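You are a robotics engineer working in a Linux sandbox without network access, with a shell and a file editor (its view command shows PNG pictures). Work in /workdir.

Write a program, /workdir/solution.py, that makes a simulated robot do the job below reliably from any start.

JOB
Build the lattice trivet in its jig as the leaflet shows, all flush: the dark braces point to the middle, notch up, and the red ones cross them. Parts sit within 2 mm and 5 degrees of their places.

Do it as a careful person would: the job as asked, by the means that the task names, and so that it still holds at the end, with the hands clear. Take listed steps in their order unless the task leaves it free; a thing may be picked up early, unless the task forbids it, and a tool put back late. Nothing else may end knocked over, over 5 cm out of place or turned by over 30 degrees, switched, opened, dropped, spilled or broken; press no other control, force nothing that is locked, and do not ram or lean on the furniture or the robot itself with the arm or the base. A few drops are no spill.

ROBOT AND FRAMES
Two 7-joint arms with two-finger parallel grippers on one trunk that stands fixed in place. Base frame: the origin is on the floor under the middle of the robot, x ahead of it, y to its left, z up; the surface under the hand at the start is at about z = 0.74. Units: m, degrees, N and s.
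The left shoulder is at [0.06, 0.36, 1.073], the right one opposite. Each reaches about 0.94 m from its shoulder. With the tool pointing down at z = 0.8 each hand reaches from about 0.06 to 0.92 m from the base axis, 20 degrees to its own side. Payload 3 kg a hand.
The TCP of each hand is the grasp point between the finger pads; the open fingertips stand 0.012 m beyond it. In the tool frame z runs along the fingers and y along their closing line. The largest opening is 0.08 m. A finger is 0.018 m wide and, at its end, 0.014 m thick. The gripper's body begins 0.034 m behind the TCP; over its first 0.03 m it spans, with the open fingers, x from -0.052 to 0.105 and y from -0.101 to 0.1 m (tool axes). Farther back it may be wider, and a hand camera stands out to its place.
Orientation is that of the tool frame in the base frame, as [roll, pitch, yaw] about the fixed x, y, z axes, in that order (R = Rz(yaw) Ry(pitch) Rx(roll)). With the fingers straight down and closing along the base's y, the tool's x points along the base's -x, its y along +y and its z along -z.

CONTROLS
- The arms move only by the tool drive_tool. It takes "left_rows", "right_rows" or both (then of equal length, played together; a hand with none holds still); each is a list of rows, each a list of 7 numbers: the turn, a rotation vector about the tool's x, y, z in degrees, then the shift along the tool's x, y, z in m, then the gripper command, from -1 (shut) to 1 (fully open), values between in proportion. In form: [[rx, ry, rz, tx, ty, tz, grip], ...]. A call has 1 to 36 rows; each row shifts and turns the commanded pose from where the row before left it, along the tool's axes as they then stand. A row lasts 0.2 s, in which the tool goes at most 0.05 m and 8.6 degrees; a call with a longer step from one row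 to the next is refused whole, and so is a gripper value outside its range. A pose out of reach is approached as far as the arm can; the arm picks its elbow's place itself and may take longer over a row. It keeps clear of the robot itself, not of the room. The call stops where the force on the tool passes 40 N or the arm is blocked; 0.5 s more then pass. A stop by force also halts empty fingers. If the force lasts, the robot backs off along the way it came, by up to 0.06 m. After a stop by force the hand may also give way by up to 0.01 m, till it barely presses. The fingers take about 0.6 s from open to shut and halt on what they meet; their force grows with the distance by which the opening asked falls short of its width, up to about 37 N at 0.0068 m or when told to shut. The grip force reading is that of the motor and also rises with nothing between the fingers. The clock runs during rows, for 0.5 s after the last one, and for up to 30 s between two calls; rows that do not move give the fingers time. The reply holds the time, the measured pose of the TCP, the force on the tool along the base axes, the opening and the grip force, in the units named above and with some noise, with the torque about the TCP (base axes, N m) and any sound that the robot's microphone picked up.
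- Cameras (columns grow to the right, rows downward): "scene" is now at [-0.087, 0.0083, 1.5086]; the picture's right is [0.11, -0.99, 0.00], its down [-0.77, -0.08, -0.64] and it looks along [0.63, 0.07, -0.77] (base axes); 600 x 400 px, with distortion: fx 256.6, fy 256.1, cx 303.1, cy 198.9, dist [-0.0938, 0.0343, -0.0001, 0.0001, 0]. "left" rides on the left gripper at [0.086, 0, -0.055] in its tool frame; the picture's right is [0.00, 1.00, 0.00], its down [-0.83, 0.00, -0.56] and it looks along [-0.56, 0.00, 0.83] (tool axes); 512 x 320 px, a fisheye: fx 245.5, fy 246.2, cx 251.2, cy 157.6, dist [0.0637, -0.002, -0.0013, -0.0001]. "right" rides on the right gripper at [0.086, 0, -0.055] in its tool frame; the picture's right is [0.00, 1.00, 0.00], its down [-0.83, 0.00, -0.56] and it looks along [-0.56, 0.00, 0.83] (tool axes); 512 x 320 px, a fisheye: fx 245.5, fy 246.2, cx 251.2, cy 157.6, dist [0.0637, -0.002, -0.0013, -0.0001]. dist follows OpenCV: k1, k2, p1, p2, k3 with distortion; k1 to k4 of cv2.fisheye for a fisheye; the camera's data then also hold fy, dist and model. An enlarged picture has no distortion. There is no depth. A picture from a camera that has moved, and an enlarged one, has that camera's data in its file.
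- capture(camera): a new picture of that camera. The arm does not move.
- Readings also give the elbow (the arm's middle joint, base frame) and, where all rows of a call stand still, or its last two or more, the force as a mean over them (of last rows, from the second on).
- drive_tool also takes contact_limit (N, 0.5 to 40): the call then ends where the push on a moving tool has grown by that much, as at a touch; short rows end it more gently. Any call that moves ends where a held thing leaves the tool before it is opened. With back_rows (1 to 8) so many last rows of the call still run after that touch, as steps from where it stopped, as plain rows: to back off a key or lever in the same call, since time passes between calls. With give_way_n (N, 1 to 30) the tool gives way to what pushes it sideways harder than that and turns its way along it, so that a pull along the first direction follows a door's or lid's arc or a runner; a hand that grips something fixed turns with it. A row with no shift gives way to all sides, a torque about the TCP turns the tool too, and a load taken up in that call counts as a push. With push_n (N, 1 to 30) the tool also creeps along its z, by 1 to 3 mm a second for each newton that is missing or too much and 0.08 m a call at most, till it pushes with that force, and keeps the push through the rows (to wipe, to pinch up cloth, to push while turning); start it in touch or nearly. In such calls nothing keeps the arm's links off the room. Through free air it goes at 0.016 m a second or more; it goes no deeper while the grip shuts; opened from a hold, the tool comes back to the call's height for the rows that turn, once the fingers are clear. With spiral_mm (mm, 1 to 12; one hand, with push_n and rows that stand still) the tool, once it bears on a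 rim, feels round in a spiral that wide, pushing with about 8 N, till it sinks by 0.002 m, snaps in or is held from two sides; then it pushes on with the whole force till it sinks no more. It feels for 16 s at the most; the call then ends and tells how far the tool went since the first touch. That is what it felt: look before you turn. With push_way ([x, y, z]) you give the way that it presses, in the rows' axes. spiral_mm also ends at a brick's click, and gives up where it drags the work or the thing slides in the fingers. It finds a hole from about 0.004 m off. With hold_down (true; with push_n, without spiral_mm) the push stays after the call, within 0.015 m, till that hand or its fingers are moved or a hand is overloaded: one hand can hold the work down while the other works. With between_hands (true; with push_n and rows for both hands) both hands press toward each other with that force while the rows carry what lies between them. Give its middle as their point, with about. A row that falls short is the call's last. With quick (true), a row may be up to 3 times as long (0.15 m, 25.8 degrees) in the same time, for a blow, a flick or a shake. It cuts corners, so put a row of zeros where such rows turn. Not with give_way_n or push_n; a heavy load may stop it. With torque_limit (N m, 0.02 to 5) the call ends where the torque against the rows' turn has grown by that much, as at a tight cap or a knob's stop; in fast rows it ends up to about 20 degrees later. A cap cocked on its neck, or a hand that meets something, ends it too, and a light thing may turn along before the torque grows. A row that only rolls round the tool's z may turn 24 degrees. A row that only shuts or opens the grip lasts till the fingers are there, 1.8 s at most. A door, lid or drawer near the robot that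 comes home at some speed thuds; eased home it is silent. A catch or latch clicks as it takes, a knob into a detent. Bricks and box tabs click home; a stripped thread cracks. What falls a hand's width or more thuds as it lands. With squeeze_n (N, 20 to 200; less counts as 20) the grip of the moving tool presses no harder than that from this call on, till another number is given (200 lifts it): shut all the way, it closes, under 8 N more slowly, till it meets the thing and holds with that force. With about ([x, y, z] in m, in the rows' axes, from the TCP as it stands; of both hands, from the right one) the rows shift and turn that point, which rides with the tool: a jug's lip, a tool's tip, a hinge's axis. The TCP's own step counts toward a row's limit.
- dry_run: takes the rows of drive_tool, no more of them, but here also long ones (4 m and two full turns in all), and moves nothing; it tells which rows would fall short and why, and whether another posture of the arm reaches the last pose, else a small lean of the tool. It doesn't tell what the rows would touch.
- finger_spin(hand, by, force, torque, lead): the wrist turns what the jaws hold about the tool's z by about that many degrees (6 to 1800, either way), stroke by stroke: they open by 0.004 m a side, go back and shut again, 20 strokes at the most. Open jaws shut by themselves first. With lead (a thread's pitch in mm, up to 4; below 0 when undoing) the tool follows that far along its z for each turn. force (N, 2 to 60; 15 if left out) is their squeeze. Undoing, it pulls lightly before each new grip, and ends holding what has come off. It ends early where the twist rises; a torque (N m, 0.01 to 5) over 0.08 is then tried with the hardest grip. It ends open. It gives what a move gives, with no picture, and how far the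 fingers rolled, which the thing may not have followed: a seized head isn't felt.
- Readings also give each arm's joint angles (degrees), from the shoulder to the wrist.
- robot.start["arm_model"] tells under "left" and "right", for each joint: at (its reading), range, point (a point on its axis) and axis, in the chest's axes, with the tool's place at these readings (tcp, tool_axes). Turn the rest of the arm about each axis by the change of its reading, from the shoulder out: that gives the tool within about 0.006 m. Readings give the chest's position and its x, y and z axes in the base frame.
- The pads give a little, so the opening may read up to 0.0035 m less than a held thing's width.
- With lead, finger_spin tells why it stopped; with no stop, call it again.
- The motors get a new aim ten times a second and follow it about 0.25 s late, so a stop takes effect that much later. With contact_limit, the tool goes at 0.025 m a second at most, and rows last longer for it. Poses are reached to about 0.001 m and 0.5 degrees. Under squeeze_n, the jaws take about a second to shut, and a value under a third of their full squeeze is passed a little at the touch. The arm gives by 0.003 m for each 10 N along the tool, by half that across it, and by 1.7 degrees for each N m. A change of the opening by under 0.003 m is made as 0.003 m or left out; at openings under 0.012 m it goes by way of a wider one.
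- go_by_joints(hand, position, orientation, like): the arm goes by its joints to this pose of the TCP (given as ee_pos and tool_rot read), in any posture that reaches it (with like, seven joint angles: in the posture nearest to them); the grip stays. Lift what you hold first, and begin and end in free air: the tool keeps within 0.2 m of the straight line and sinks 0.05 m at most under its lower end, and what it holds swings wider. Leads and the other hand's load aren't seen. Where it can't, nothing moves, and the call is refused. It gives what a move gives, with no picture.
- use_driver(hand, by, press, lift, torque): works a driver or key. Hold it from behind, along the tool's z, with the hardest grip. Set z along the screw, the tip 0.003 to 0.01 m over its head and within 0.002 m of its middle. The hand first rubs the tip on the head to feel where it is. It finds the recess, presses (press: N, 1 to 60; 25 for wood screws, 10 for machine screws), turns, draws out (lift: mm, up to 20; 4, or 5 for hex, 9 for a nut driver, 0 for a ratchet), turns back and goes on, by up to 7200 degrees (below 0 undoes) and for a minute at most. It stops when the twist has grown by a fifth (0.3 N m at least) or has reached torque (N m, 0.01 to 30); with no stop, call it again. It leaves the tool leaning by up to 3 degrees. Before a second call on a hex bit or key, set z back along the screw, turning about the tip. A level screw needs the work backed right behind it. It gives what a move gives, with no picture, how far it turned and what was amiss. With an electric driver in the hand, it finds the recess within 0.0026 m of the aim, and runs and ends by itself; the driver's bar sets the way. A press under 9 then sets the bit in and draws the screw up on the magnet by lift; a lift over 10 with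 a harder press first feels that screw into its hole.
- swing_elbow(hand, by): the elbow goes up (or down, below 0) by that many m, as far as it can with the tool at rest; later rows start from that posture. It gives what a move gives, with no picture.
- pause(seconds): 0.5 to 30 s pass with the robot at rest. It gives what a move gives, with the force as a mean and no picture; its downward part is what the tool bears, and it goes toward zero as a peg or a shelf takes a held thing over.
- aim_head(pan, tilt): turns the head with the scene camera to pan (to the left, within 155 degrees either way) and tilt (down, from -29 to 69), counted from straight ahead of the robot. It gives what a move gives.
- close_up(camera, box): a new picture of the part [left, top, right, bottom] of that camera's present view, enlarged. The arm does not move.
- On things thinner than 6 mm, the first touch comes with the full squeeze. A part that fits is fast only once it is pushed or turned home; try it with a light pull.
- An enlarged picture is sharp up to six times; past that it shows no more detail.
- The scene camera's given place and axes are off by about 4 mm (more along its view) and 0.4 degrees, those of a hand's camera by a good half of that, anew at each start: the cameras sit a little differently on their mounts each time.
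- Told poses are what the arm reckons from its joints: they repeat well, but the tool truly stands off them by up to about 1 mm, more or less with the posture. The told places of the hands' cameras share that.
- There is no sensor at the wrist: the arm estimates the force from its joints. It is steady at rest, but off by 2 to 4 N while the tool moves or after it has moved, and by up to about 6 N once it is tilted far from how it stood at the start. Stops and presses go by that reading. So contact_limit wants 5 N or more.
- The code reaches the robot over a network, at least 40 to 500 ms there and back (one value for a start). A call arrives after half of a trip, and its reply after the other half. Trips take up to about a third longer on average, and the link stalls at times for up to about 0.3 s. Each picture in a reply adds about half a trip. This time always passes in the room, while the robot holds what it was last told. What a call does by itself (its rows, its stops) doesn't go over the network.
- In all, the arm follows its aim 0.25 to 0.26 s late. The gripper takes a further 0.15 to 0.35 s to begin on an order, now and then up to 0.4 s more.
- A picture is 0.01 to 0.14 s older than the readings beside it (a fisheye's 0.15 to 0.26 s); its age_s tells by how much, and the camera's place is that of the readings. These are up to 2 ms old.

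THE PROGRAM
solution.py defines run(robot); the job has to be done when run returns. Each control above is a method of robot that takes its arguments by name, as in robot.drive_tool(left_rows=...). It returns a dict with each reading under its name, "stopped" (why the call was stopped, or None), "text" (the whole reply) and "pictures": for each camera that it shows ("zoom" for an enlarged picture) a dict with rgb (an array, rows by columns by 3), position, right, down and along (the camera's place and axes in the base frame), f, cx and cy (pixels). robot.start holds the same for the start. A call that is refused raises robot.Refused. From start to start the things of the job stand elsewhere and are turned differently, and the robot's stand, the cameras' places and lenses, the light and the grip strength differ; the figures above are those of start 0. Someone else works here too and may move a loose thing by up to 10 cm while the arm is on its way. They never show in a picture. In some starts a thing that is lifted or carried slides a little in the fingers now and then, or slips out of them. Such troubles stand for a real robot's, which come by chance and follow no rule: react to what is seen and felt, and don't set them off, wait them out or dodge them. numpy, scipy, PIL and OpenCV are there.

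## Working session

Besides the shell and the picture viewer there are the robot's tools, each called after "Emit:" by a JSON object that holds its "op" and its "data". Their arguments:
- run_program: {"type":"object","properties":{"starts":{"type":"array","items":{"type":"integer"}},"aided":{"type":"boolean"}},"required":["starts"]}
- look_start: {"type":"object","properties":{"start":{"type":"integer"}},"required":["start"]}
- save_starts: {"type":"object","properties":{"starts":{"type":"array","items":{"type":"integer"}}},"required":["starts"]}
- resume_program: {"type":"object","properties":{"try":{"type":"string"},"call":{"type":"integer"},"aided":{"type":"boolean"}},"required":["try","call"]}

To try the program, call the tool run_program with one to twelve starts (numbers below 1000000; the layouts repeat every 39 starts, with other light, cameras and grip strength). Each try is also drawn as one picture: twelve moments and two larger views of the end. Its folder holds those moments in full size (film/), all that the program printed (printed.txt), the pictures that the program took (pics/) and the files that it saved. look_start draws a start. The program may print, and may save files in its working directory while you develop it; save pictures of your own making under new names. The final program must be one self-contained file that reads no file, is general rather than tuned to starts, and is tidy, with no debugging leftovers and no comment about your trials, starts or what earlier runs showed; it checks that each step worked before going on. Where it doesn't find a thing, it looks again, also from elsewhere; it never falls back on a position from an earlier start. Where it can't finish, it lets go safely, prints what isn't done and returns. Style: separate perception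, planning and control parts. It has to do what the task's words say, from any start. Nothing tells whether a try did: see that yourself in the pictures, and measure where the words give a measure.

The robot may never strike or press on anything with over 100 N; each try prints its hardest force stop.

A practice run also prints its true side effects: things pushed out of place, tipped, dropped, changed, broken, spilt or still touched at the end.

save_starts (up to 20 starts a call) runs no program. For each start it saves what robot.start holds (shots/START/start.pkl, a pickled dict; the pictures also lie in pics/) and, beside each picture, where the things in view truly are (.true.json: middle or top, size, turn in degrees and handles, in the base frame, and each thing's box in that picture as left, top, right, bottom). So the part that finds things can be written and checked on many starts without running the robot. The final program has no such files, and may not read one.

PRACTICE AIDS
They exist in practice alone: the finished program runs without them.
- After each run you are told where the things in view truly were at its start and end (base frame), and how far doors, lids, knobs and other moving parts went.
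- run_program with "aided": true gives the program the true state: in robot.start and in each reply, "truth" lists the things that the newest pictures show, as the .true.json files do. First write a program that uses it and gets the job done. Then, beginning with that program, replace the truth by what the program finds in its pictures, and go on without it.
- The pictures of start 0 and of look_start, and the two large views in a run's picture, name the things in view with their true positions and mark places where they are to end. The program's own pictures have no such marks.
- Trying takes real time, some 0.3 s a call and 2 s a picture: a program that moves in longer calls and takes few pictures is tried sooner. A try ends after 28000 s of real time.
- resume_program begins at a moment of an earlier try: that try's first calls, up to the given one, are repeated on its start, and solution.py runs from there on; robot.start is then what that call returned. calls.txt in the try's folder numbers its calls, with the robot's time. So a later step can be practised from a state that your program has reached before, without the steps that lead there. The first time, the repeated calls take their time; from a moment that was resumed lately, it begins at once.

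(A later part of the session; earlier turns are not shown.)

```bash
cd /workdir && cat src/c_finding.py
```

```text
# ------------------------------------------------------------------------------------------------
# Perception: finding things on the table
# ------------------------------------------------------------------------------------------------

class Overhead:
    """A picture redrawn from above, as if all that it shows lay at one height."""

    def __init__(self, view, origin, half_size, cell):
        self.view, self.origin, self.cell = view, origin, cell
        self.points = grid(span(half_size[0], cell), span(half_size[1], cell), 0)
        self.shape = len(span(half_size[0], cell)), len(span(half_size[1], cell))
        self.pixels = view.project(apply(origin, self.points))
        self.known = self.shown = view.shows(self.pixels).reshape(self.shape)
        tones = lookup(view.tones(0.7), self.pixels).reshape(*self.shape, 3)
        self.tones = tones - self._table_tone(tones)

    def _table_tone(self, tones):
        """The tone of the bare table at each cell; light and lens tint it unevenly."""
        grey = self.known & (norm(tones[..., 1:], axis=2) < 0.6)
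        table = np.median(tones[grey], axis=0) if grey.any() else np.zeros(3)
        for tolerance in (0.3, 0.2):
            bare = (self.known & (norm(tones - table, axis=2) < tolerance)).astype(np.float32)[..., None]
            sums = cv2.blur(np.dstack([tones * bare, bare]), (round(0.15 / self.cell),) * 2)
            table = (sums[..., :3] + 0.02 * table) / (sums[..., 3:] + 0.02)
        return table

    def hide(self, bodies, material):
        """Leaves out the cells that show one of these bodies, unless something of the material covers it."""
        covers = {}
        for body in bodies:
            for own, corners in zip(body.solid.materials, body.solid.corners):
                outline = cv2.convexHull(self.view.project(apply(body.pose, corners)).round().astype(np.int32))
                cv2.fillConvexPoly(covers.setdefault(own, np.zeros(self.view.rgb.shape[:2], np.uint8)), outline, 1)
        self.known = self.shown.copy()
        for own, cover in covers.items():
            free = lookup(cv2.dilate(cover, np.ones((3, 3))), self.pixels).reshape(self.shape) == 0
            if own not in (None, "paper"):
                free |= self.unlikeness(material) < self.unlikeness(own) - 0.05
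            self.known &= free

    def unlikeness(self, material):
        return norm((self.tones - TONES[material] - (SIDE_SHADE / 3, 0, 0)) * (0.7, 1, 1), axis=2)

    def likeness(self, material):
        """From 0 to 1, how much each cell has the colour of a material."""
        light, hue = self.tones[..., 0], self.tones[..., 1:]
        if material == "paper":
            alike = np.clip(light / 0.3, 0, 1) * np.exp(-(norm(hue, axis=2) / 0.35) ** 2)
        else:
            own = TONES[material]
            amount = hue @ own[1:] / (own[1:] @ own[1:])
            stray = norm(hue - amount[..., None] * own[1:], axis=2)
            alike = np.clip(2 * amount - 0.3, 0, 1) * np.exp(-(stray / (0.15 + 0.3 * norm(hue, axis=2))) ** 2)
            alike *= np.clip(2.5 - 3 * np.abs(light - own[0] - SIDE_SHADE / 3), 0, 1)
        return (alike * self.known).astype(np.float32)

    def match(self, patches, yaws):
        """The best score and yaw at each cell for a pattern of (material, weight, middle, size) patches."""
        layers = {material: self.likeness(material) for material in {patch[0] for patch in patches}}
        steps = span(max(norm(np.abs(middle) + np.divide(size, 2)) for _, _, middle, size in patches), self.cell)
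        offsets = grid(steps, steps, 0)
        best, best_yaw = np.full(self.shape, -np.inf), np.zeros(self.shape)
        for yaw in yaws:
            local, kernels = apply(turn(yaw=-yaw), offsets)[:, :2], dict.fromkeys(layers, 0)
            for material, weight, middle, size in patches:
                inside = np.clip((np.divide(size, 2) - np.abs(local - middle)) / self.cell + 0.5, 0, 1).prod(1)
                kernels[material] += weight * inside.reshape(len(steps), -1) / inside.sum()
            score = sum(cv2.filter2D(layers[material], -1, kernel, borderType=cv2.BORDER_CONSTANT)
                        for material, kernel in kernels.items())
            best_yaw[score > best] = yaw
            best = np.maximum(best, score)
        return best.ravel(), best_yaw.ravel()

    def pose_at(self, index, yaw):
        return self.origin @ shift(*self.points[index]) @ turn(yaw=yaw)


def stitch(pictures):
    """One picture out of enlarged tiles that a camera took without moving."""
    focal = np.mean([picture["f"] for picture in pictures])
    corners = np.vstack([(np.array([(0, 0), picture["rgb"].shape[1::-1]]) - [picture["cx"], picture["cy"]])
                         * focal / picture["f"] for picture in pictures])
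    centre, size = -corners.min(0), np.ptp(corners, axis=0).astype(int)
    total = np.zeros((size[1], size[0], 4), np.float32)
    for picture in pictures:
        rows, columns = picture["rgb"].shape[:2]
        feather = np.outer(np.bartlett(rows), np.bartlett(columns))[..., None] ** 2
        zoom = focal / picture["f"]
        warp = np.c_[np.eye(2) * zoom, centre - zoom * np.array([picture["cx"], picture["cy"]])]
        total += cv2.warpAffine(np.dstack([picture["rgb"] * feather, feather]), warp, tuple(size))
    rgb = np.where(total[..., 3:] > 0, total[..., :3] / np.maximum(total[..., 3:], 1e-20), 90)
    return dict(pictures[0], rgb=rgb, f=focal, cx=centre[0], cy=centre[1])


def level(across, yaw, height=0.0, tilt=0.0):
    """The doubt about a thing that stands on a level surface."""
    return across, across, height, tilt, tilt, yaw


def find_jig(view, table_height):
    overhead = Overhead(view, shift(0.65, 0, table_height + BASE_HEIGHT * MM), (0.35, 0.5), 4 * MM)
    patches = [("blue", 0.5, (0, 0), (0.24, 0.2))] + [("rail", 0.25, (0, y), (0.24, 0.024)) for y in (-0.116, 0.116)]
    score, yaw = overhead.match(patches, span(90, 3))
    jig = Frame(overhead.pose_at(score.argmax(), yaw[score.argmax()]), solid=JIG)
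    search(view, jig, [jig], jig, nudges(span(8, 2), span(8, 2), yaw=span(3, 1)), blur=3)
    fit([view], [jig], [jig], {jig: level(5, 2, height=3)}, reaches=(8, 5, 3))
    return jig if score.max() > 0.5 and support(view, jig, [jig]) > 0.4 else None


def find_table_edge(view, table, yaw):
    """How far from its origin, in that direction, the wooden band round the table lies."""
    overhead = Overhead(view, table @ turn(yaw=yaw) @ shift(0.5), (0.3, 0.45), 3 * MM)
    warmth = overhead.tones[..., 1:] @ TONES["rail"][1:] * overhead.known
    ridge = np.median(warmth - ndimage.median_filter(warmth, (13, 1)), axis=1)
    return 0.5 + span(0.3, overhead.cell)[(ridge > 0.6 * ridge.max()).argmax()]


def find_leaflet(view, table, jig):
    """The leaflet, found by its lower edge behind the jig."""
    overhead = Overhead(view, table @ shift(0.17), (0.13, 0.45), 3 * MM)
    patches = [("paper", 1, (0.012, 0), (0.024, 0.42)), ("paper", -1, (-0.008, 0), (0.016, 0.42))]
    patches += [("paper", -0.25, (0.012, y), (0.024, 0.02)) for y in (-0.225, 0.225)]
    score, yaw = overhead.match(patches, span(20, 2))
    leaflet = Frame(overhead.pose_at(score.argmax(), yaw[score.argmax()]), solid=LEAFLET)
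    search(view, leaflet, [jig, leaflet], leaflet, nudges(span(8, 1), span(16, 1), yaw=span(2, 0.5)))
    fit([view], [leaflet], [jig, leaflet], {leaflet: level(4, 1)})
    return leaflet if score.max() > 0.4 else None


class Part(Frame):
    """A bar or a brace, with the support that it last had. It is inspected once a hand camera has seen it."""

    def __init__(self, kind, local, parent=None):
        super().__init__(local, parent, kind.solid)
        self.kind, self.support, self.inspected = kind, 1.0, False
        self.spine = grid(span(kind.length / 2 - 2 * MM, 4 * MM), 0, 0)

    @property
    def stance(self):
        """How far it is rolled about its length: NOTCH_UP, NOTCH_DOWN or, on a side, 90 or 270."""
        return round(np.degrees(np.arctan2(self.pose[2, 1], self.pose[2, 2])) / 90) % 4 * 90

    @property
    def spot(self):
        """The frame under its middle, on what it rests on."""
        return self.pose @ inv(resting(self.kind, self.stance))

    def gaps(self, other):
        """How far each point of its spine lies outside another body."""
        return other.solid.distance(apply(inv(other.pose) @ self.pose, self.spine))


def standing_height(kind, stance):
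    return kind.width if stance % 180 else HEIGHT * MM


def resting(kind, stance):
    """The pose of a part above the spot that it rests on."""
    return shift(z=standing_height(kind, stance) / 2) @ turn(roll=stance)


def upright_stance(view, part):
    """The stance of a part that stands upright, going by whether its top is broken by notches."""
    contrasts = []
    for notch in part.kind.notches:
        points = apply(part.spot @ shift(notch), grid((-12, 12, -2, 0, 2), 0, HEIGHT) * MM)
        if view.sees(points).all():
            tones = lookup(view.tones(1), view.project(points)) * (1, 0.5, 0.5)
            contrasts.append(norm(tones[2:] - tones[:2].mean(0), axis=1).max())
    if not contrasts:
        return part.stance
    return NOTCH_UP if np.median(contrasts) > 0.2 else NOTCH_DOWN


def around(spot, kind, slack=10):
    """Spots that keep the ends of a part within about slack mm of where they are on this one, which comes first."""
    swing = np.degrees(slack * MM / kind.length)
    spots = spot @ nudges(span(slack, slack / 6), span(slack, slack / 8), yaw=span(swing, swing / 4))
    return np.roll(spots, -(len(spots) // 2), axis=0)


def on_top(spots, kind, bodies):
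    """Spots on the table, raised and tilted as a part over each of them would lie on the bodies."""
    middle, heights = 150, np.zeros((300, 300), np.float32)
    pieces = [apply(inv(spots[0]) @ body.pose, corners) / MM for body in bodies for corners in body.solid.corners]
    for corners in sorted(pieces, key=lambda corners: corners[:, 2].max()):
        outline = cv2.convexHull((corners[:, :2] + middle).round().astype(np.int32))
        cv2.fillConvexPoly(heights, outline, corners[:, 2].max())
    along = span(kind.length / 2 - 3 * MM, 3 * MM)
    under = lookup(heights, apply(inv(spots[0]) @ spots, grid(along, 0, 0))[..., :2] / MM + middle)
    # It comes to rest at the slope that brings its middle lowest.
    slopes = span(0.04, MM) / kind.length
    lowest = (under[:, None] - np.outer(slopes, along / MM).astype(np.float32)).max(2)
    best = (lowest + np.abs(slopes)).argmin(1)
    steps = np.zeros((len(spots), 6))
    steps[:, 2], steps[:, 4] = lowest[np.arange(len(spots)), best], -np.degrees(np.arctan(slopes[best]))
    return spots @ twist(steps)


def streaks(overhead, kind):
    """Spots, the best first, where a streak of a part's colour and length lies."""
    colour, length = kind.colour, kind.length
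    patches = [(colour, 1, (0, 0), (length, 0.008))]
    patches += [(colour, -0.2, (0, side * 0.017), (length, 0.006)) for side in (1, -1)]
    patches += [(colour, -0.1, (side * (length / 2 + 0.014), 0), (0.012, 0.008)) for side in (1, -1)]
    score, yaw = overhead.match(patches, np.arange(-90, 90, 0.45 / length))
    while score.max() > 0.25:
        best = score.argmax()
        yield overhead.pose_at(best, yaw[best])
        near = apply(turn(yaw=-yaw[best]), overhead.points - overhead.points[best])
        score[(np.abs(near[:, 0]) < 0.85 * length) & (np.abs(near[:, 1]) < 0.014)] = 0


ARM_DOUBT, HEAD_DOUBT = (0.7, 0.7, 0.7, 0.15, 0.15, 0.15), (6, 6, 8, 0.4, 0.4, 0.4)
CLEARLY_SEEN, SEEN, GONE = 0.75, 0.55, 0.3


class Scene:
    """What is known of the table and the things on it."""

    def __init__(self, jig):
        self.jig = jig
        self.lattice = Frame(np.eye(4), jig)
        self.leaflet = self.wall = self.middle = self.half_size = None
        self.loose, self.built, self.failed_poses = [], {}, []
        self.awaited = None

    @property
    def table(self):
        return self.jig.pose @ shift(z=-BASE_HEIGHT * MM)

    def parts(self, without=None):
        return [part for part in [*self.built.values(), *self.loose] if part is not without]

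    def bodies(self, without=None):
        return [self.jig, self.leaflet] + self.parts(without)

    def missing(self, kind):
        return kind.count - sum(part.kind is kind for part in self.parts())

    def is_stray(self, part):
        """Whether a part lies on or against something, and not flat on the table."""
        corners = grid(part.spine[[0, -1], 0], (-0.02, 0.02), 0)
        return apply(inv(self.table) @ part.spot, corners)[:, 2].max() > 3 * MM

    def find_table(self, view):
        far, left, near, right = (find_table_edge(view, self.table, yaw) for yaw in (0, 90, 180, 270))
        self.wall = Frame(self.table @ shift(far), solid=WALL)
        self.middle = self.table @ shift((far - near) / 2, (left - right) / 2)
        self.half_size = np.array([far + near, left + right]) / 2 - 0.02

    def is_over_table(self, points, margin=0.0):
        return (np.abs(apply(inv(self.middle), points)[..., :2]) < self.half_size - margin).all((-1, -2))

    def align(self, view, frame, doubt):
        """Corrects a frame that the camera rides on by the jig, as far as that is in view."""
        fit([view], [self.jig], self.bodies(), {frame: doubt}, reaches=(8, 5, 3))

    def settle(self, view, kind, spots, likely, without=None):
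        """The part, near one of the spots and in any stance, that suits the picture best."""
        tries = []
        blur = max(1.5, round(0.8 * MM * view.focal / norm(spots[0][:3, 3] - view.camera.pose[:3, 3])))
        for stance in (NOTCH_UP, NOTCH_DOWN, 90, 270):
            foot = Frame(spots[0])
            part = Part(kind, resting(kind, stance), foot)
            bodies = self.bodies(without) + [part]
            search(view, part, bodies, foot, inv(spots[0]) @ spots, blur)
            for penalty, doubt in ((0, level(2, 2, height=0.5)), (0.1, (2, 2, 4, 15, 3, 2))):
                fit([view], [part], bodies, {foot: doubt}, reaches=(2 * blur + 2 * bool(penalty), 2 * blur, 2))
                seen = Part(kind, part.pose)
                seen.support, detail = Outline(view, part, bodies).agreement()
                tries.append((seen.support + detail / 25 + 0.08 * (stance in likely) - penalty, seen))
                if not self.is_stray(part):
                    break
        ranked = [seen for _, seen in sorted(tries, key=lambda attempt: -attempt[0])]
        stance = ranked[0].stance if ranked[0].stance % 180 else upright_stance(view, ranked[0])
        return next((seen for seen in ranked if seen.stance == stance), ranked[0])

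    def guesses(self, overhead, kind, suspects):
        """Sets of spots to try for a part: along the streaks of its colour, and over the suspects."""
        overhead.hide(self.bodies() + overhead.view.blockers, kind.colour)
        for spot in itertools.islice(streaks(overhead, kind), self.missing(kind) + 3):
            spot[2, 3] = self.table[2, 3]
            yield on_top(around(spot, kind), kind, [self.jig] + self.parts())
        for suspect in suspects:
            if suspect.kind is kind and self.missing(kind):
                tilt = np.degrees(HEIGHT * MM / kind.length)
                yield suspect.spot @ nudges((0, -2, 2), z=np.arange(0, 18, 2), pitch=np.r_[0:6, -5:0] * tilt / 5)

    def is_plausible(self, view, part):
        """Whether a newly seen part lies over the table and in sight, and neither in nor right before another."""
        def clashes(other):
            return np.mean(part.gaps(other) < 0) > 0.3 or view.covers(other, [part]) < 0.3 * view.covers(other)

        return (self.is_over_table(apply(part.pose, part.spine)) and view.covers(part, self.loose) > 0.55
                and not any(map(clashes, self.parts())))

    def find_loose_parts(self, view, middle, half_size, inspecting=False):
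        """Looks anew for the loose parts that a view shows round a point of the table, the clearest first."""
        overhead = Overhead(view, middle @ shift(z=12 * MM), half_size, 2 * MM)
        trusted = [part for part in self.loose if part.inspected and not inspecting]
        suspects = list(filter(None, [*filter(self.is_stray, self.loose), self.awaited]))
        self.loose = [part for part in self.loose if view.covers(part) < 0.9]
        for needed, kind in itertools.product((CLEARLY_SEEN, SEEN), KINDS):
            for spots in self.guesses(overhead, kind, suspects):
                part = self.settle(view, kind, spots, kind.stances)
                if part.support > needed and self.is_plausible(view, part):
                    part.inspected = inspecting
                    same = [old for old in trusted if old.kind is kind and part.gaps(old).max() < 4 * MM]
                    self.loose.append(same[0] if same else part)
                if self.missing(kind) < 0:
                    alike = [each for each in self.loose if each.kind is kind]
                    self.loose.remove(min(alike, key=lambda each: each.support + 0.2 * each.inspected))

    def check_built(self, view):
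        """Forgets the built parts that a view shows to be gone, and names those that seem to stand proud."""
        proud = []
        for name, part in list(self.built.items()):
            seat, ends = part.local, apply(part.pose, part.spine[[0, -1]])
            fit([view], [part], self.bodies(), {part: (0.5, 0.3, 2, 0.5, 0.15 / part.kind.length, 0.2)})
            if support(view, part, self.bodies()) < GONE:
                del self.built[name]
            elif (apply(part.pose, part.spine[[0, -1]]) - ends)[:, 2].max() > 1.5 * MM:
                proud.append(name)
            part.local = seat
        return proud

    def measure_hold(self, view, tool, load):
        """The held part's pose in the tool and its support; the same fit corrects the tool and the lattice."""
        grip = Frame(np.eye(4), tool)
        held = Part(load.kind, load.local, grip)
        bodies = self.bodies() + [held]
        steady, slid = (0.7, 0.3, 0.35, 0.5, 0.35, 0.3), (1, 0.3, 1, 0.5, 1, 0.3)
        # Seen end on, a part shows its tilt poorly; so it is taken to have stayed unless it clearly slid.
        fit([view], [held], bodies, {grip: steady})
        stayed = support(view, held, bodies)
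        search(view, held, bodies, grip, nudges(x=span(6, 1), z=span(4, 1), pitch=span(8, 1)))
        fit([view], [held], bodies, {grip: slid})
        if support(view, held, bodies) < stayed + 0.08:
            grip.local = np.eye(4)
        near = [part for part in self.built.values() if view.covers(part) > 0]
        seats = [part.local for part in near]
        self.lattice.local = np.eye(4)
        doubts = {tool: ARM_DOUBT, grip: steady, **{part: level(0.25, 0.1) for part in near}}
        if len(self.built) >= len(LINES):
            doubts[self.lattice] = level(0.4, 0.15)
        fit([view], [held, self.jig] + near, bodies, doubts, reaches=(8, 5, 3, 2))
        share = support(view, held, bodies)
        for part, seat in zip(near, seats):
            part.local = seat
        return grip.local @ load.local, share

    def clearance(self, poses, points, without=None):
        """How near the points (x, y, z, radius), moved by any of the poses, come to anything; 0.02 m at most."""
        moved = apply(np.reshape(poses, (-1, 4, 4)), points[:, :3]).reshape(-1, 3)
        radii = np.resize(points[:, 3], len(moved))
        least = min(0.02, (moved[:, 2] - radii).min() - self.table[2, 3])
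        # The leaflet's slope is known only roughly, so it gets a wider berth in front.
        for body in self.bodies(without) + [self.wall, Frame(shift(-3.5 * MM), self.leaflet, LEAFLET)]:
            local = apply(inv(body.pose), moved)
            near = ((local > body.solid.low - 0.025) & (local < body.solid.high + 0.025)).all(1)
            least = (body.solid.distance(local[near]) - radii[near]).min(initial=least)
        return least
```

```bash
cd /workdir && cat src/e_control.py src/a_geometry.py
```

```text
# ------------------------------------------------------------------------------------------------
# Control: one arm, and the head
# ------------------------------------------------------------------------------------------------

TOUCH = 7


class Setback(Exception):
    """A step did not go as planned; the table has to be looked at again."""


class Arm:
    """Moves one hand through poses and takes pictures with its camera."""

    FIELD_OF_VIEW = 37
    REST_JOINTS = [-60, 15, 0, 120, 0, 45, 0]

    def __init__(self, robot, side):
        self.robot, self.side = robot, side
        self.reply, self.asked_opening, self.load = robot.start, WIDE_OPEN, None
        self.aim = shift(*robot.start[f"{side}_ee_pos"])
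        self.aim[:3, :3] = Rotation.from_matrix(np.transpose(robot.start["arm_model"][side]["tool_axes"])).as_matrix()
        picture = robot.start["pictures"][side]
        self.told_mount = inv(self.aim) @ camera_pose(picture)
        self.mount = Frame(self.told_mount)
        angle = np.radians(self.FIELD_OF_VIEW)
        radius = picture["f"] * angle * (1 + picture["dist"][0] * angle ** 2)
        self.box = [round(picture[middle] + sign * radius) for sign in (-1, 1) for middle in ("cx", "cy")]
        self.box = np.clip(self.box, 0, picture["rgb"].shape[1::-1] * 2).tolist()
        self.rest = shift(0.35, 0.86 * SIDES[side], 0.93) @ turn(180, 0, -120 * SIDES[side])
        self.goal = self.rest

    @property
    def pose(self):
        return shift(*self.reply[f"{self.side}_ee_pos"]) @ turn(*self.reply[f"{self.side}_tool_rot"])

    @property
    def opening(self):
        return self.reply[f"{self.side}_grip_width"]

    @property
    def points(self):
        """Points that cover the hand and what it holds."""
        if self.load:
            return loaded_points(self.load.kind, self.load.local)
        return hand_points(max(self.opening, self.asked_opening))

    @property
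    def is_resting(self):
        return norm((self.aim - self.rest)[:3, 3]) < 0.01

    @property
    def is_wound(self):
        """Whether the elbow has wandered so far that a joint may soon run into its end."""
        joints = self.reply[f"{self.side}_joint angles"]
        return joints[1] < 0 or abs(joints[2]) > 35

    def unwind(self):
        """Goes to rest by the joints, with the elbow up."""
        try:
            self.reply = self.robot.go_by_joints(hand=self.side, position=self.rest[:3, 3].tolist(),
                                                 orientation=[180, 0, heading(self.rest)], like=self.REST_JOINTS)
            self.catch_up(self.rest)
        except self.robot.Refused:
            self.move(self.rest)

    def drive(self, poses, **options):
        """Drives through the poses, a row each; says whether it got to the end without a stop."""
        grip = float(np.clip(2 * self.asked_opening / WIDE_OPEN - 1, -1, 1))
        for first in range(0, len(poses), 36):
            chain = [self.aim, *poses[first:first + 36]]
            steps = [untwist(inv(a) @ b) for a, b in zip(chain, chain[1:])]
            rows = [[*step[3:].tolist(), *(step[:3] * MM).tolist(), grip] for step in steps]
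            try:
                self.reply = self.robot.drive_tool(**{f"{self.side}_rows": rows}, **options)
            except self.robot.Refused as refusal:
                raise Setback(f"the {self.side} arm refused a move") from refusal
            stopped = self.reply["stopped"] or "stopped" in self.reply["text"]
            self.aim = chain[-1]
            if stopped:
                self.catch_up(min(chain, key=lambda pose: norm(untwist(inv(pose) @ self.pose))))
            if self.load and (self.opening < 0.003 or "left the tool" in self.reply["text"]):
                kind, self.load = self.load.kind, None
                raise Setback(f"a {kind.name} is not in the {self.side} hand")
            if stopped:
                return False
        return True

    def catch_up(self, aim):
        """Takes the tool's place as its aim; its turn too, unless that is as near to aim as the arm gets."""
        pose = self.pose
        if norm(untwist(inv(aim) @ pose)[3:]) < 1:
            pose[:3, :3] = aim[:3, :3]
        self.aim = pose

    def follow(self, path):
        """Moves along a path through free air."""
        self.goal = path[-1]
        if not self.drive([*path, self.goal]):
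            raise Setback(f"the {self.side} hand was stopped on its way")
        for _ in range(3):
            if self.is_off(self.goal, 2, 1):
                self.catch_up(self.aim)
                self.drive(sweep(self.side, self.aim, self.goal))
        if self.is_off(self.goal, 6, 3):
            self.catch_up(self.aim)
            raise Setback(f"the {self.side} hand fell short")

    def is_off(self, goal, millimetres, degrees):
        miss = untwist(inv(self.pose) @ goal)
        return norm(miss[:3]) > millimetres or norm(miss[3:]) > degrees

    def move(self, goal):
        self.follow(sweep(self.side, self.aim, goal))

    def land(self, goal, slack):
        """Brings the tool to within slack (mm and degrees) of a nearby goal.

        The arm rounds off small steps, so each try is a hop.
        """
        for _ in range(8):
            miss = untwist(inv(self.pose) @ goal)
            off = np.abs(miss) > slack
            if not off.any():
                return
            aim = self.aim @ twist(miss * off)
            run_up = lifted(aim @ twist(-np.sign(miss) * off * (2.5, 2.5, 0, 1.2, 1.2, 1.2)), 0.005)
            if not self.drive([*sweep(self.side, self.aim, run_up), aim, aim]):
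                raise Setback(f"the {self.side} hand met something")

    def feel(self, step, force=TOUCH, stride=3 * MM):
        """Shifts the tool slowly by a step; says whether it met something on the way."""
        shares = np.linspace(0, 1, int(norm(step) / stride) + 2)[1:]
        return not self.drive([shift(*share * np.asarray(step)) @ self.aim for share in shares], contact_limit=force)

    def lower(self, depth, force=TOUCH, stride=3 * MM):
        return self.feel((0, 0, -depth), force, stride)

    def rub(self, poses, force):
        """Goes through the poses while it presses down."""
        self.drive(poses, push_n=force, push_way=(-self.aim[2, :3]).tolist())
        self.catch_up(self.aim)

    def set_opening(self, opening):
        self.asked_opening = opening
        self.drive([self.aim])

    def grip(self, kind, hold):
        """Shuts the fingers on a part that is to lie at hold."""
        wide = self.asked_opening
        self.set_opening(0)
        if not -4 * MM < self.opening - held_width(kind, hold) < 2 * MM:
            self.set_opening(wide)
            raise Setback(f"the {self.side} fingers did not close on a {kind.name}")
        self.load = Part(kind, hold)

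    def release(self, play):
        width, self.load = held_width(self.load.kind, self.load.local), None
        self.set_opening(width + play)

    def look(self):
        """A view, and the frame of the tool in it; that frame's own pose is the error of the readings."""
        picture = self.robot.close_up(camera=self.side, box=self.box)["pictures"]["zoom"]
        tool = Frame(np.eye(4), Frame(self.pose))
        fingers = Frame(np.eye(4), tool, fingers_solid(self.opening))
        return View(picture, Frame(self.mount.local, tool), [fingers]), tool


class Head:
    """Takes a sharp picture of all that the arms can reach."""

    REACHED = grid((0.26, 1.1), (-0.72, 0.8), 0.74)

    def __init__(self, robot):
        self.robot, self.mount_error = robot, np.eye(4)

    def look(self, pan):
        self.robot.aim_head(pan=pan, tilt=48)
        whole = self.robot.capture(camera="scene")["pictures"]["scene"]
        pixels = View(whole, Frame(camera_pose(whole))).project(self.REACHED)
        size = np.array(whole["rgb"].shape[1::-1])
        low, high = np.maximum(pixels.min(0), 0), np.minimum(pixels.max(0), size)
        tile = (high - low) / (3, 2)
        boxes = [np.clip([low + index * tile - 3, low + (index + 1) * tile + 3], 0, size)
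                 for index in grid(range(3), range(2))]
        picture = stitch([self.robot.close_up(camera="scene", box=box.round().astype(int).ravel().tolist())
                          ["pictures"]["zoom"] for box in boxes])
        return View(picture, Frame(self.mount_error, Frame(camera_pose(picture))))
"""Builds the lattice trivet in its jig.

Perception fits models of the jig and the parts to edges in the pictures. Planning picks a hand
and a grip that reach both a part and its place. Control carries the part there, lines it up in
the hand camera, seats it and checks it. Lengths are in m and angles in degrees; poses are 4 x 4.
"""
import contextlib
import itertools
from collections import namedtuple

import cv2
import numpy as np
from numpy.linalg import inv, norm
from scipy import ndimage
from scipy.spatial import ConvexHull
from scipy.spatial.transform import Rotation

# ------------------------------------------------------------------------------------------------
# Geometry and models
# ------------------------------------------------------------------------------------------------

MM = 1e-3


def shift(x=0.0, y=0.0, z=0.0):
    pose = np.eye(4)
    pose[:3, 3] = x, y, z
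    return pose


def turn(roll=0.0, pitch=0.0, yaw=0.0):
    pose = np.eye(4)
    pose[:3, :3] = Rotation.from_euler("xyz", [roll, pitch, yaw], degrees=True).as_matrix()
    return pose


def twist(steps):
    """Poses from rows of a shift in mm and a rotation vector in degrees."""
    steps = np.asarray(steps, float)
    poses = np.tile(np.eye(4), steps.shape[:-1] + (1, 1))
    poses[..., :3, 3] = steps[..., :3] * MM
    poses[..., :3, :3] = Rotation.from_rotvec(steps[..., 3:], degrees=True).as_matrix()
    return poses


def untwist(pose):
    return np.r_[pose[:3, 3] / MM, Rotation.from_matrix(pose[:3, :3]).as_rotvec(degrees=True)]


def apply(pose, points):
    """Points moved by a pose, or by each of a stack of poses."""
    points = np.asarray(points, float)
    moved = points @ np.swapaxes(pose[..., :3, :3], -1, -2)
    return moved + (pose[:3, 3] if pose.ndim == 2 else pose[:, None, :3, 3])


def heading(pose):
    return np.degrees(np.arctan2(pose[1, 0], pose[0, 0]))


def grid(*axes):
    return np.array(list(itertools.product(*[np.atleast_1d(axis) for axis in axes])), float)


def span(half, step):
    return np.arange(-round(half / step), round(half / step) + 1) * step


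def nudges(x=0, y=0, z=0, roll=0, pitch=0, yaw=0):
    """The poses for every combination of these shifts (mm) and turns."""
    return twist(grid(x, y, z, roll, pitch, yaw))


class Solid:
    """A shape made of convex pieces, each a material and its corners in mm."""

    def __init__(self, pieces):
        self.materials = [material for material, _ in pieces]
        self.corners = [np.array(corners) * MM for _, corners in pieces]
        hulls = [ConvexHull(corners) for corners in self.corners]
        planes = [np.unique(hull.equations.round(7), axis=0) for hull in hulls]
        most = max(map(len, planes))
        self.planes = np.array([np.resize(piece, (most, 4)) for piece in planes])
        # A face that other pieces of its material stand over, as in a notch, gets half the light.
        alike = [np.vstack([corners for material, corners in pieces if material == own]) for own in self.materials]
        self.light = np.array([1 - 0.5 * (corners * MM @ piece[:, :3].T + piece[:, 3] > MM).any(0)
                               for corners, piece in zip(alike, self.planes)])
        self.edges = np.array([
            hull.points[np.delete(hull.simplices[face], corner)]
            for hull in hulls for (face, corner), other in np.ndenumerate(hull.neighbors)
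            if face < other and hull.equations[face, :3] @ hull.equations[other, :3] < 0.999])
        self.low, self.high = self.edges.min((0, 1)), self.edges.max((0, 1))

    def distance(self, points):
        """How far the points lie outside the shape; never more than the true distance."""
        sides = np.einsum("...k,pqk->...pq", points, self.planes[..., :3]) + self.planes[..., 3]
        return sides.max(-1).min(-1)


class Frame:
    """A pose that may ride on another frame and may carry a solid."""

    def __init__(self, local, parent=None, solid=None):
        self.local, self.parent, self.solid = local, parent, solid

    @property
    def pose(self):
        return self.local if self.parent is None else self.parent.pose @ self.local

    def rides_on(self, other):
        return self is other or (self.parent is not None and self.parent.rides_on(other))


# Sizes in mm. A part has its origin in its middle, x along its length and z toward its notches.
HEIGHT, PITCH, NOTCH_DEPTH, RAIL_HEIGHT, BASE_HEIGHT = 17.0, 62.0, 8.6, 7.0, 12.0
LINES = np.array([-1.5, -0.5, 0.5, 1.5]) * PITCH
FINGERTIP = 12.2
TABLE_HEIGHT = 0.74


def notch_wall(x, side, half_width):
    """Corners of a notch's chamfered wall at x, with the wood on the given side of it."""
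    top, sides = HEIGHT / 2, (-half_width, half_width)
    return np.vstack([grid(x, sides, (top - NOTCH_DEPTH, top - 1.6)), grid(x + side, sides, top)])


def bar_solid():
    top, bed, sides = HEIGHT / 2, HEIGHT / 2 - NOTCH_DEPTH, (-4, 4)
    starts = [grid(-113, sides, (bed, top))] + [notch_wall(x + 4.2, 1, 4) for x in LINES]
    ends = [notch_wall(x - 4.2, -1, 4) for x in LINES] + [grid(113, sides, (bed, top))]
    teeth = [np.vstack(tooth) for tooth in zip(starts, ends)]
    return Solid([("pale", piece) for piece in [grid((-113, 113), sides, (-top, bed))] + teeth])


def brace_solid(material):
    top, bed, sides = HEIGHT / 2, HEIGHT / 2 - NOTCH_DEPTH, (-3.5, 3.5)
    half = np.vstack([notch_wall(3.7, 1, 3.5), grid(3.7, sides, -top), grid(34.2, sides, (-top, top)),
                      grid(36.4, 0, (-top, top)), grid(37.7, 0, (1.4 - top, top - 1.4))])
    pieces = [half, half * [-1, 1, 1], grid((-3.7, 3.7), sides, (-top, bed))]
    return Solid([(material, piece) for piece in pieces])


def jig_solid():
    """The jig has its origin in the middle of its floor and its rails along x."""
    pieces = [("blue", grid((-124, 124), (-132, 132), (-BASE_HEIGHT, 0)))]
    teeth = zip(np.r_[-120, LINES + 4.6], np.r_[LINES - 4.6, 120])
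    rail = [grid(tooth, (102, 113.6), (0, RAIL_HEIGHT)) for tooth in teeth]
    rail.append(grid((-120, 120), (113.6, 130), (0, RAIL_HEIGHT)))
    return Solid(pieces + [("rail", piece * [1, side, 1]) for piece in rail for side in (1, -1)])


def fingers_solid(opening):
    """The room that the two fingers and the palm take up, in the tool frame."""
    y = opening / MM / 2
    pad = grid((-10.5, 10.5), (y, y + 16), (-11, FINGERTIP + 1))
    stem = np.vstack([grid((-11, 11), (y, y + 17), -9), grid((-13, 13), (y, y + 28), -40)])
    palm = grid((-22, 22), (-100, 100), (-70, -33))
    return Solid([(None, palm)] + [(None, piece * [1, side, 1]) for piece in (pad, stem) for side in (1, -1)])


NOTCH_UP, NOTCH_DOWN = 0, 180
Kind = namedtuple("Kind", "name count colour solid length width notches stances")
BAR = Kind("bar", 8, "pale", bar_solid(), 226 * MM, 8 * MM, LINES * MM, (NOTCH_UP, NOTCH_DOWN))
DARK = Kind("dark brace", 4, "dark", brace_solid("dark"), 75.4 * MM, 7 * MM, [0], (NOTCH_UP,))
RED = Kind("red brace", 4, "red", brace_solid("red"), 75.4 * MM, 7 * MM, [0], (NOTCH_DOWN,))
KINDS = RED, BAR, DARK
JIG = jig_solid()
# The leaflet is a board that leans back over a flat foot; its origin is the middle of its lower edge.
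LEAFLET = Solid([("paper", np.vstack([grid((0, 3), (-211, 211), 0), grid((153, 156), (-211, 211), 255)])),
                 (None, grid((3, 195), (-211, 211), (0, 2)))])
WALL = Solid([(None, grid((0, 100), (-1000, 1000), (0, 1000)))])
```

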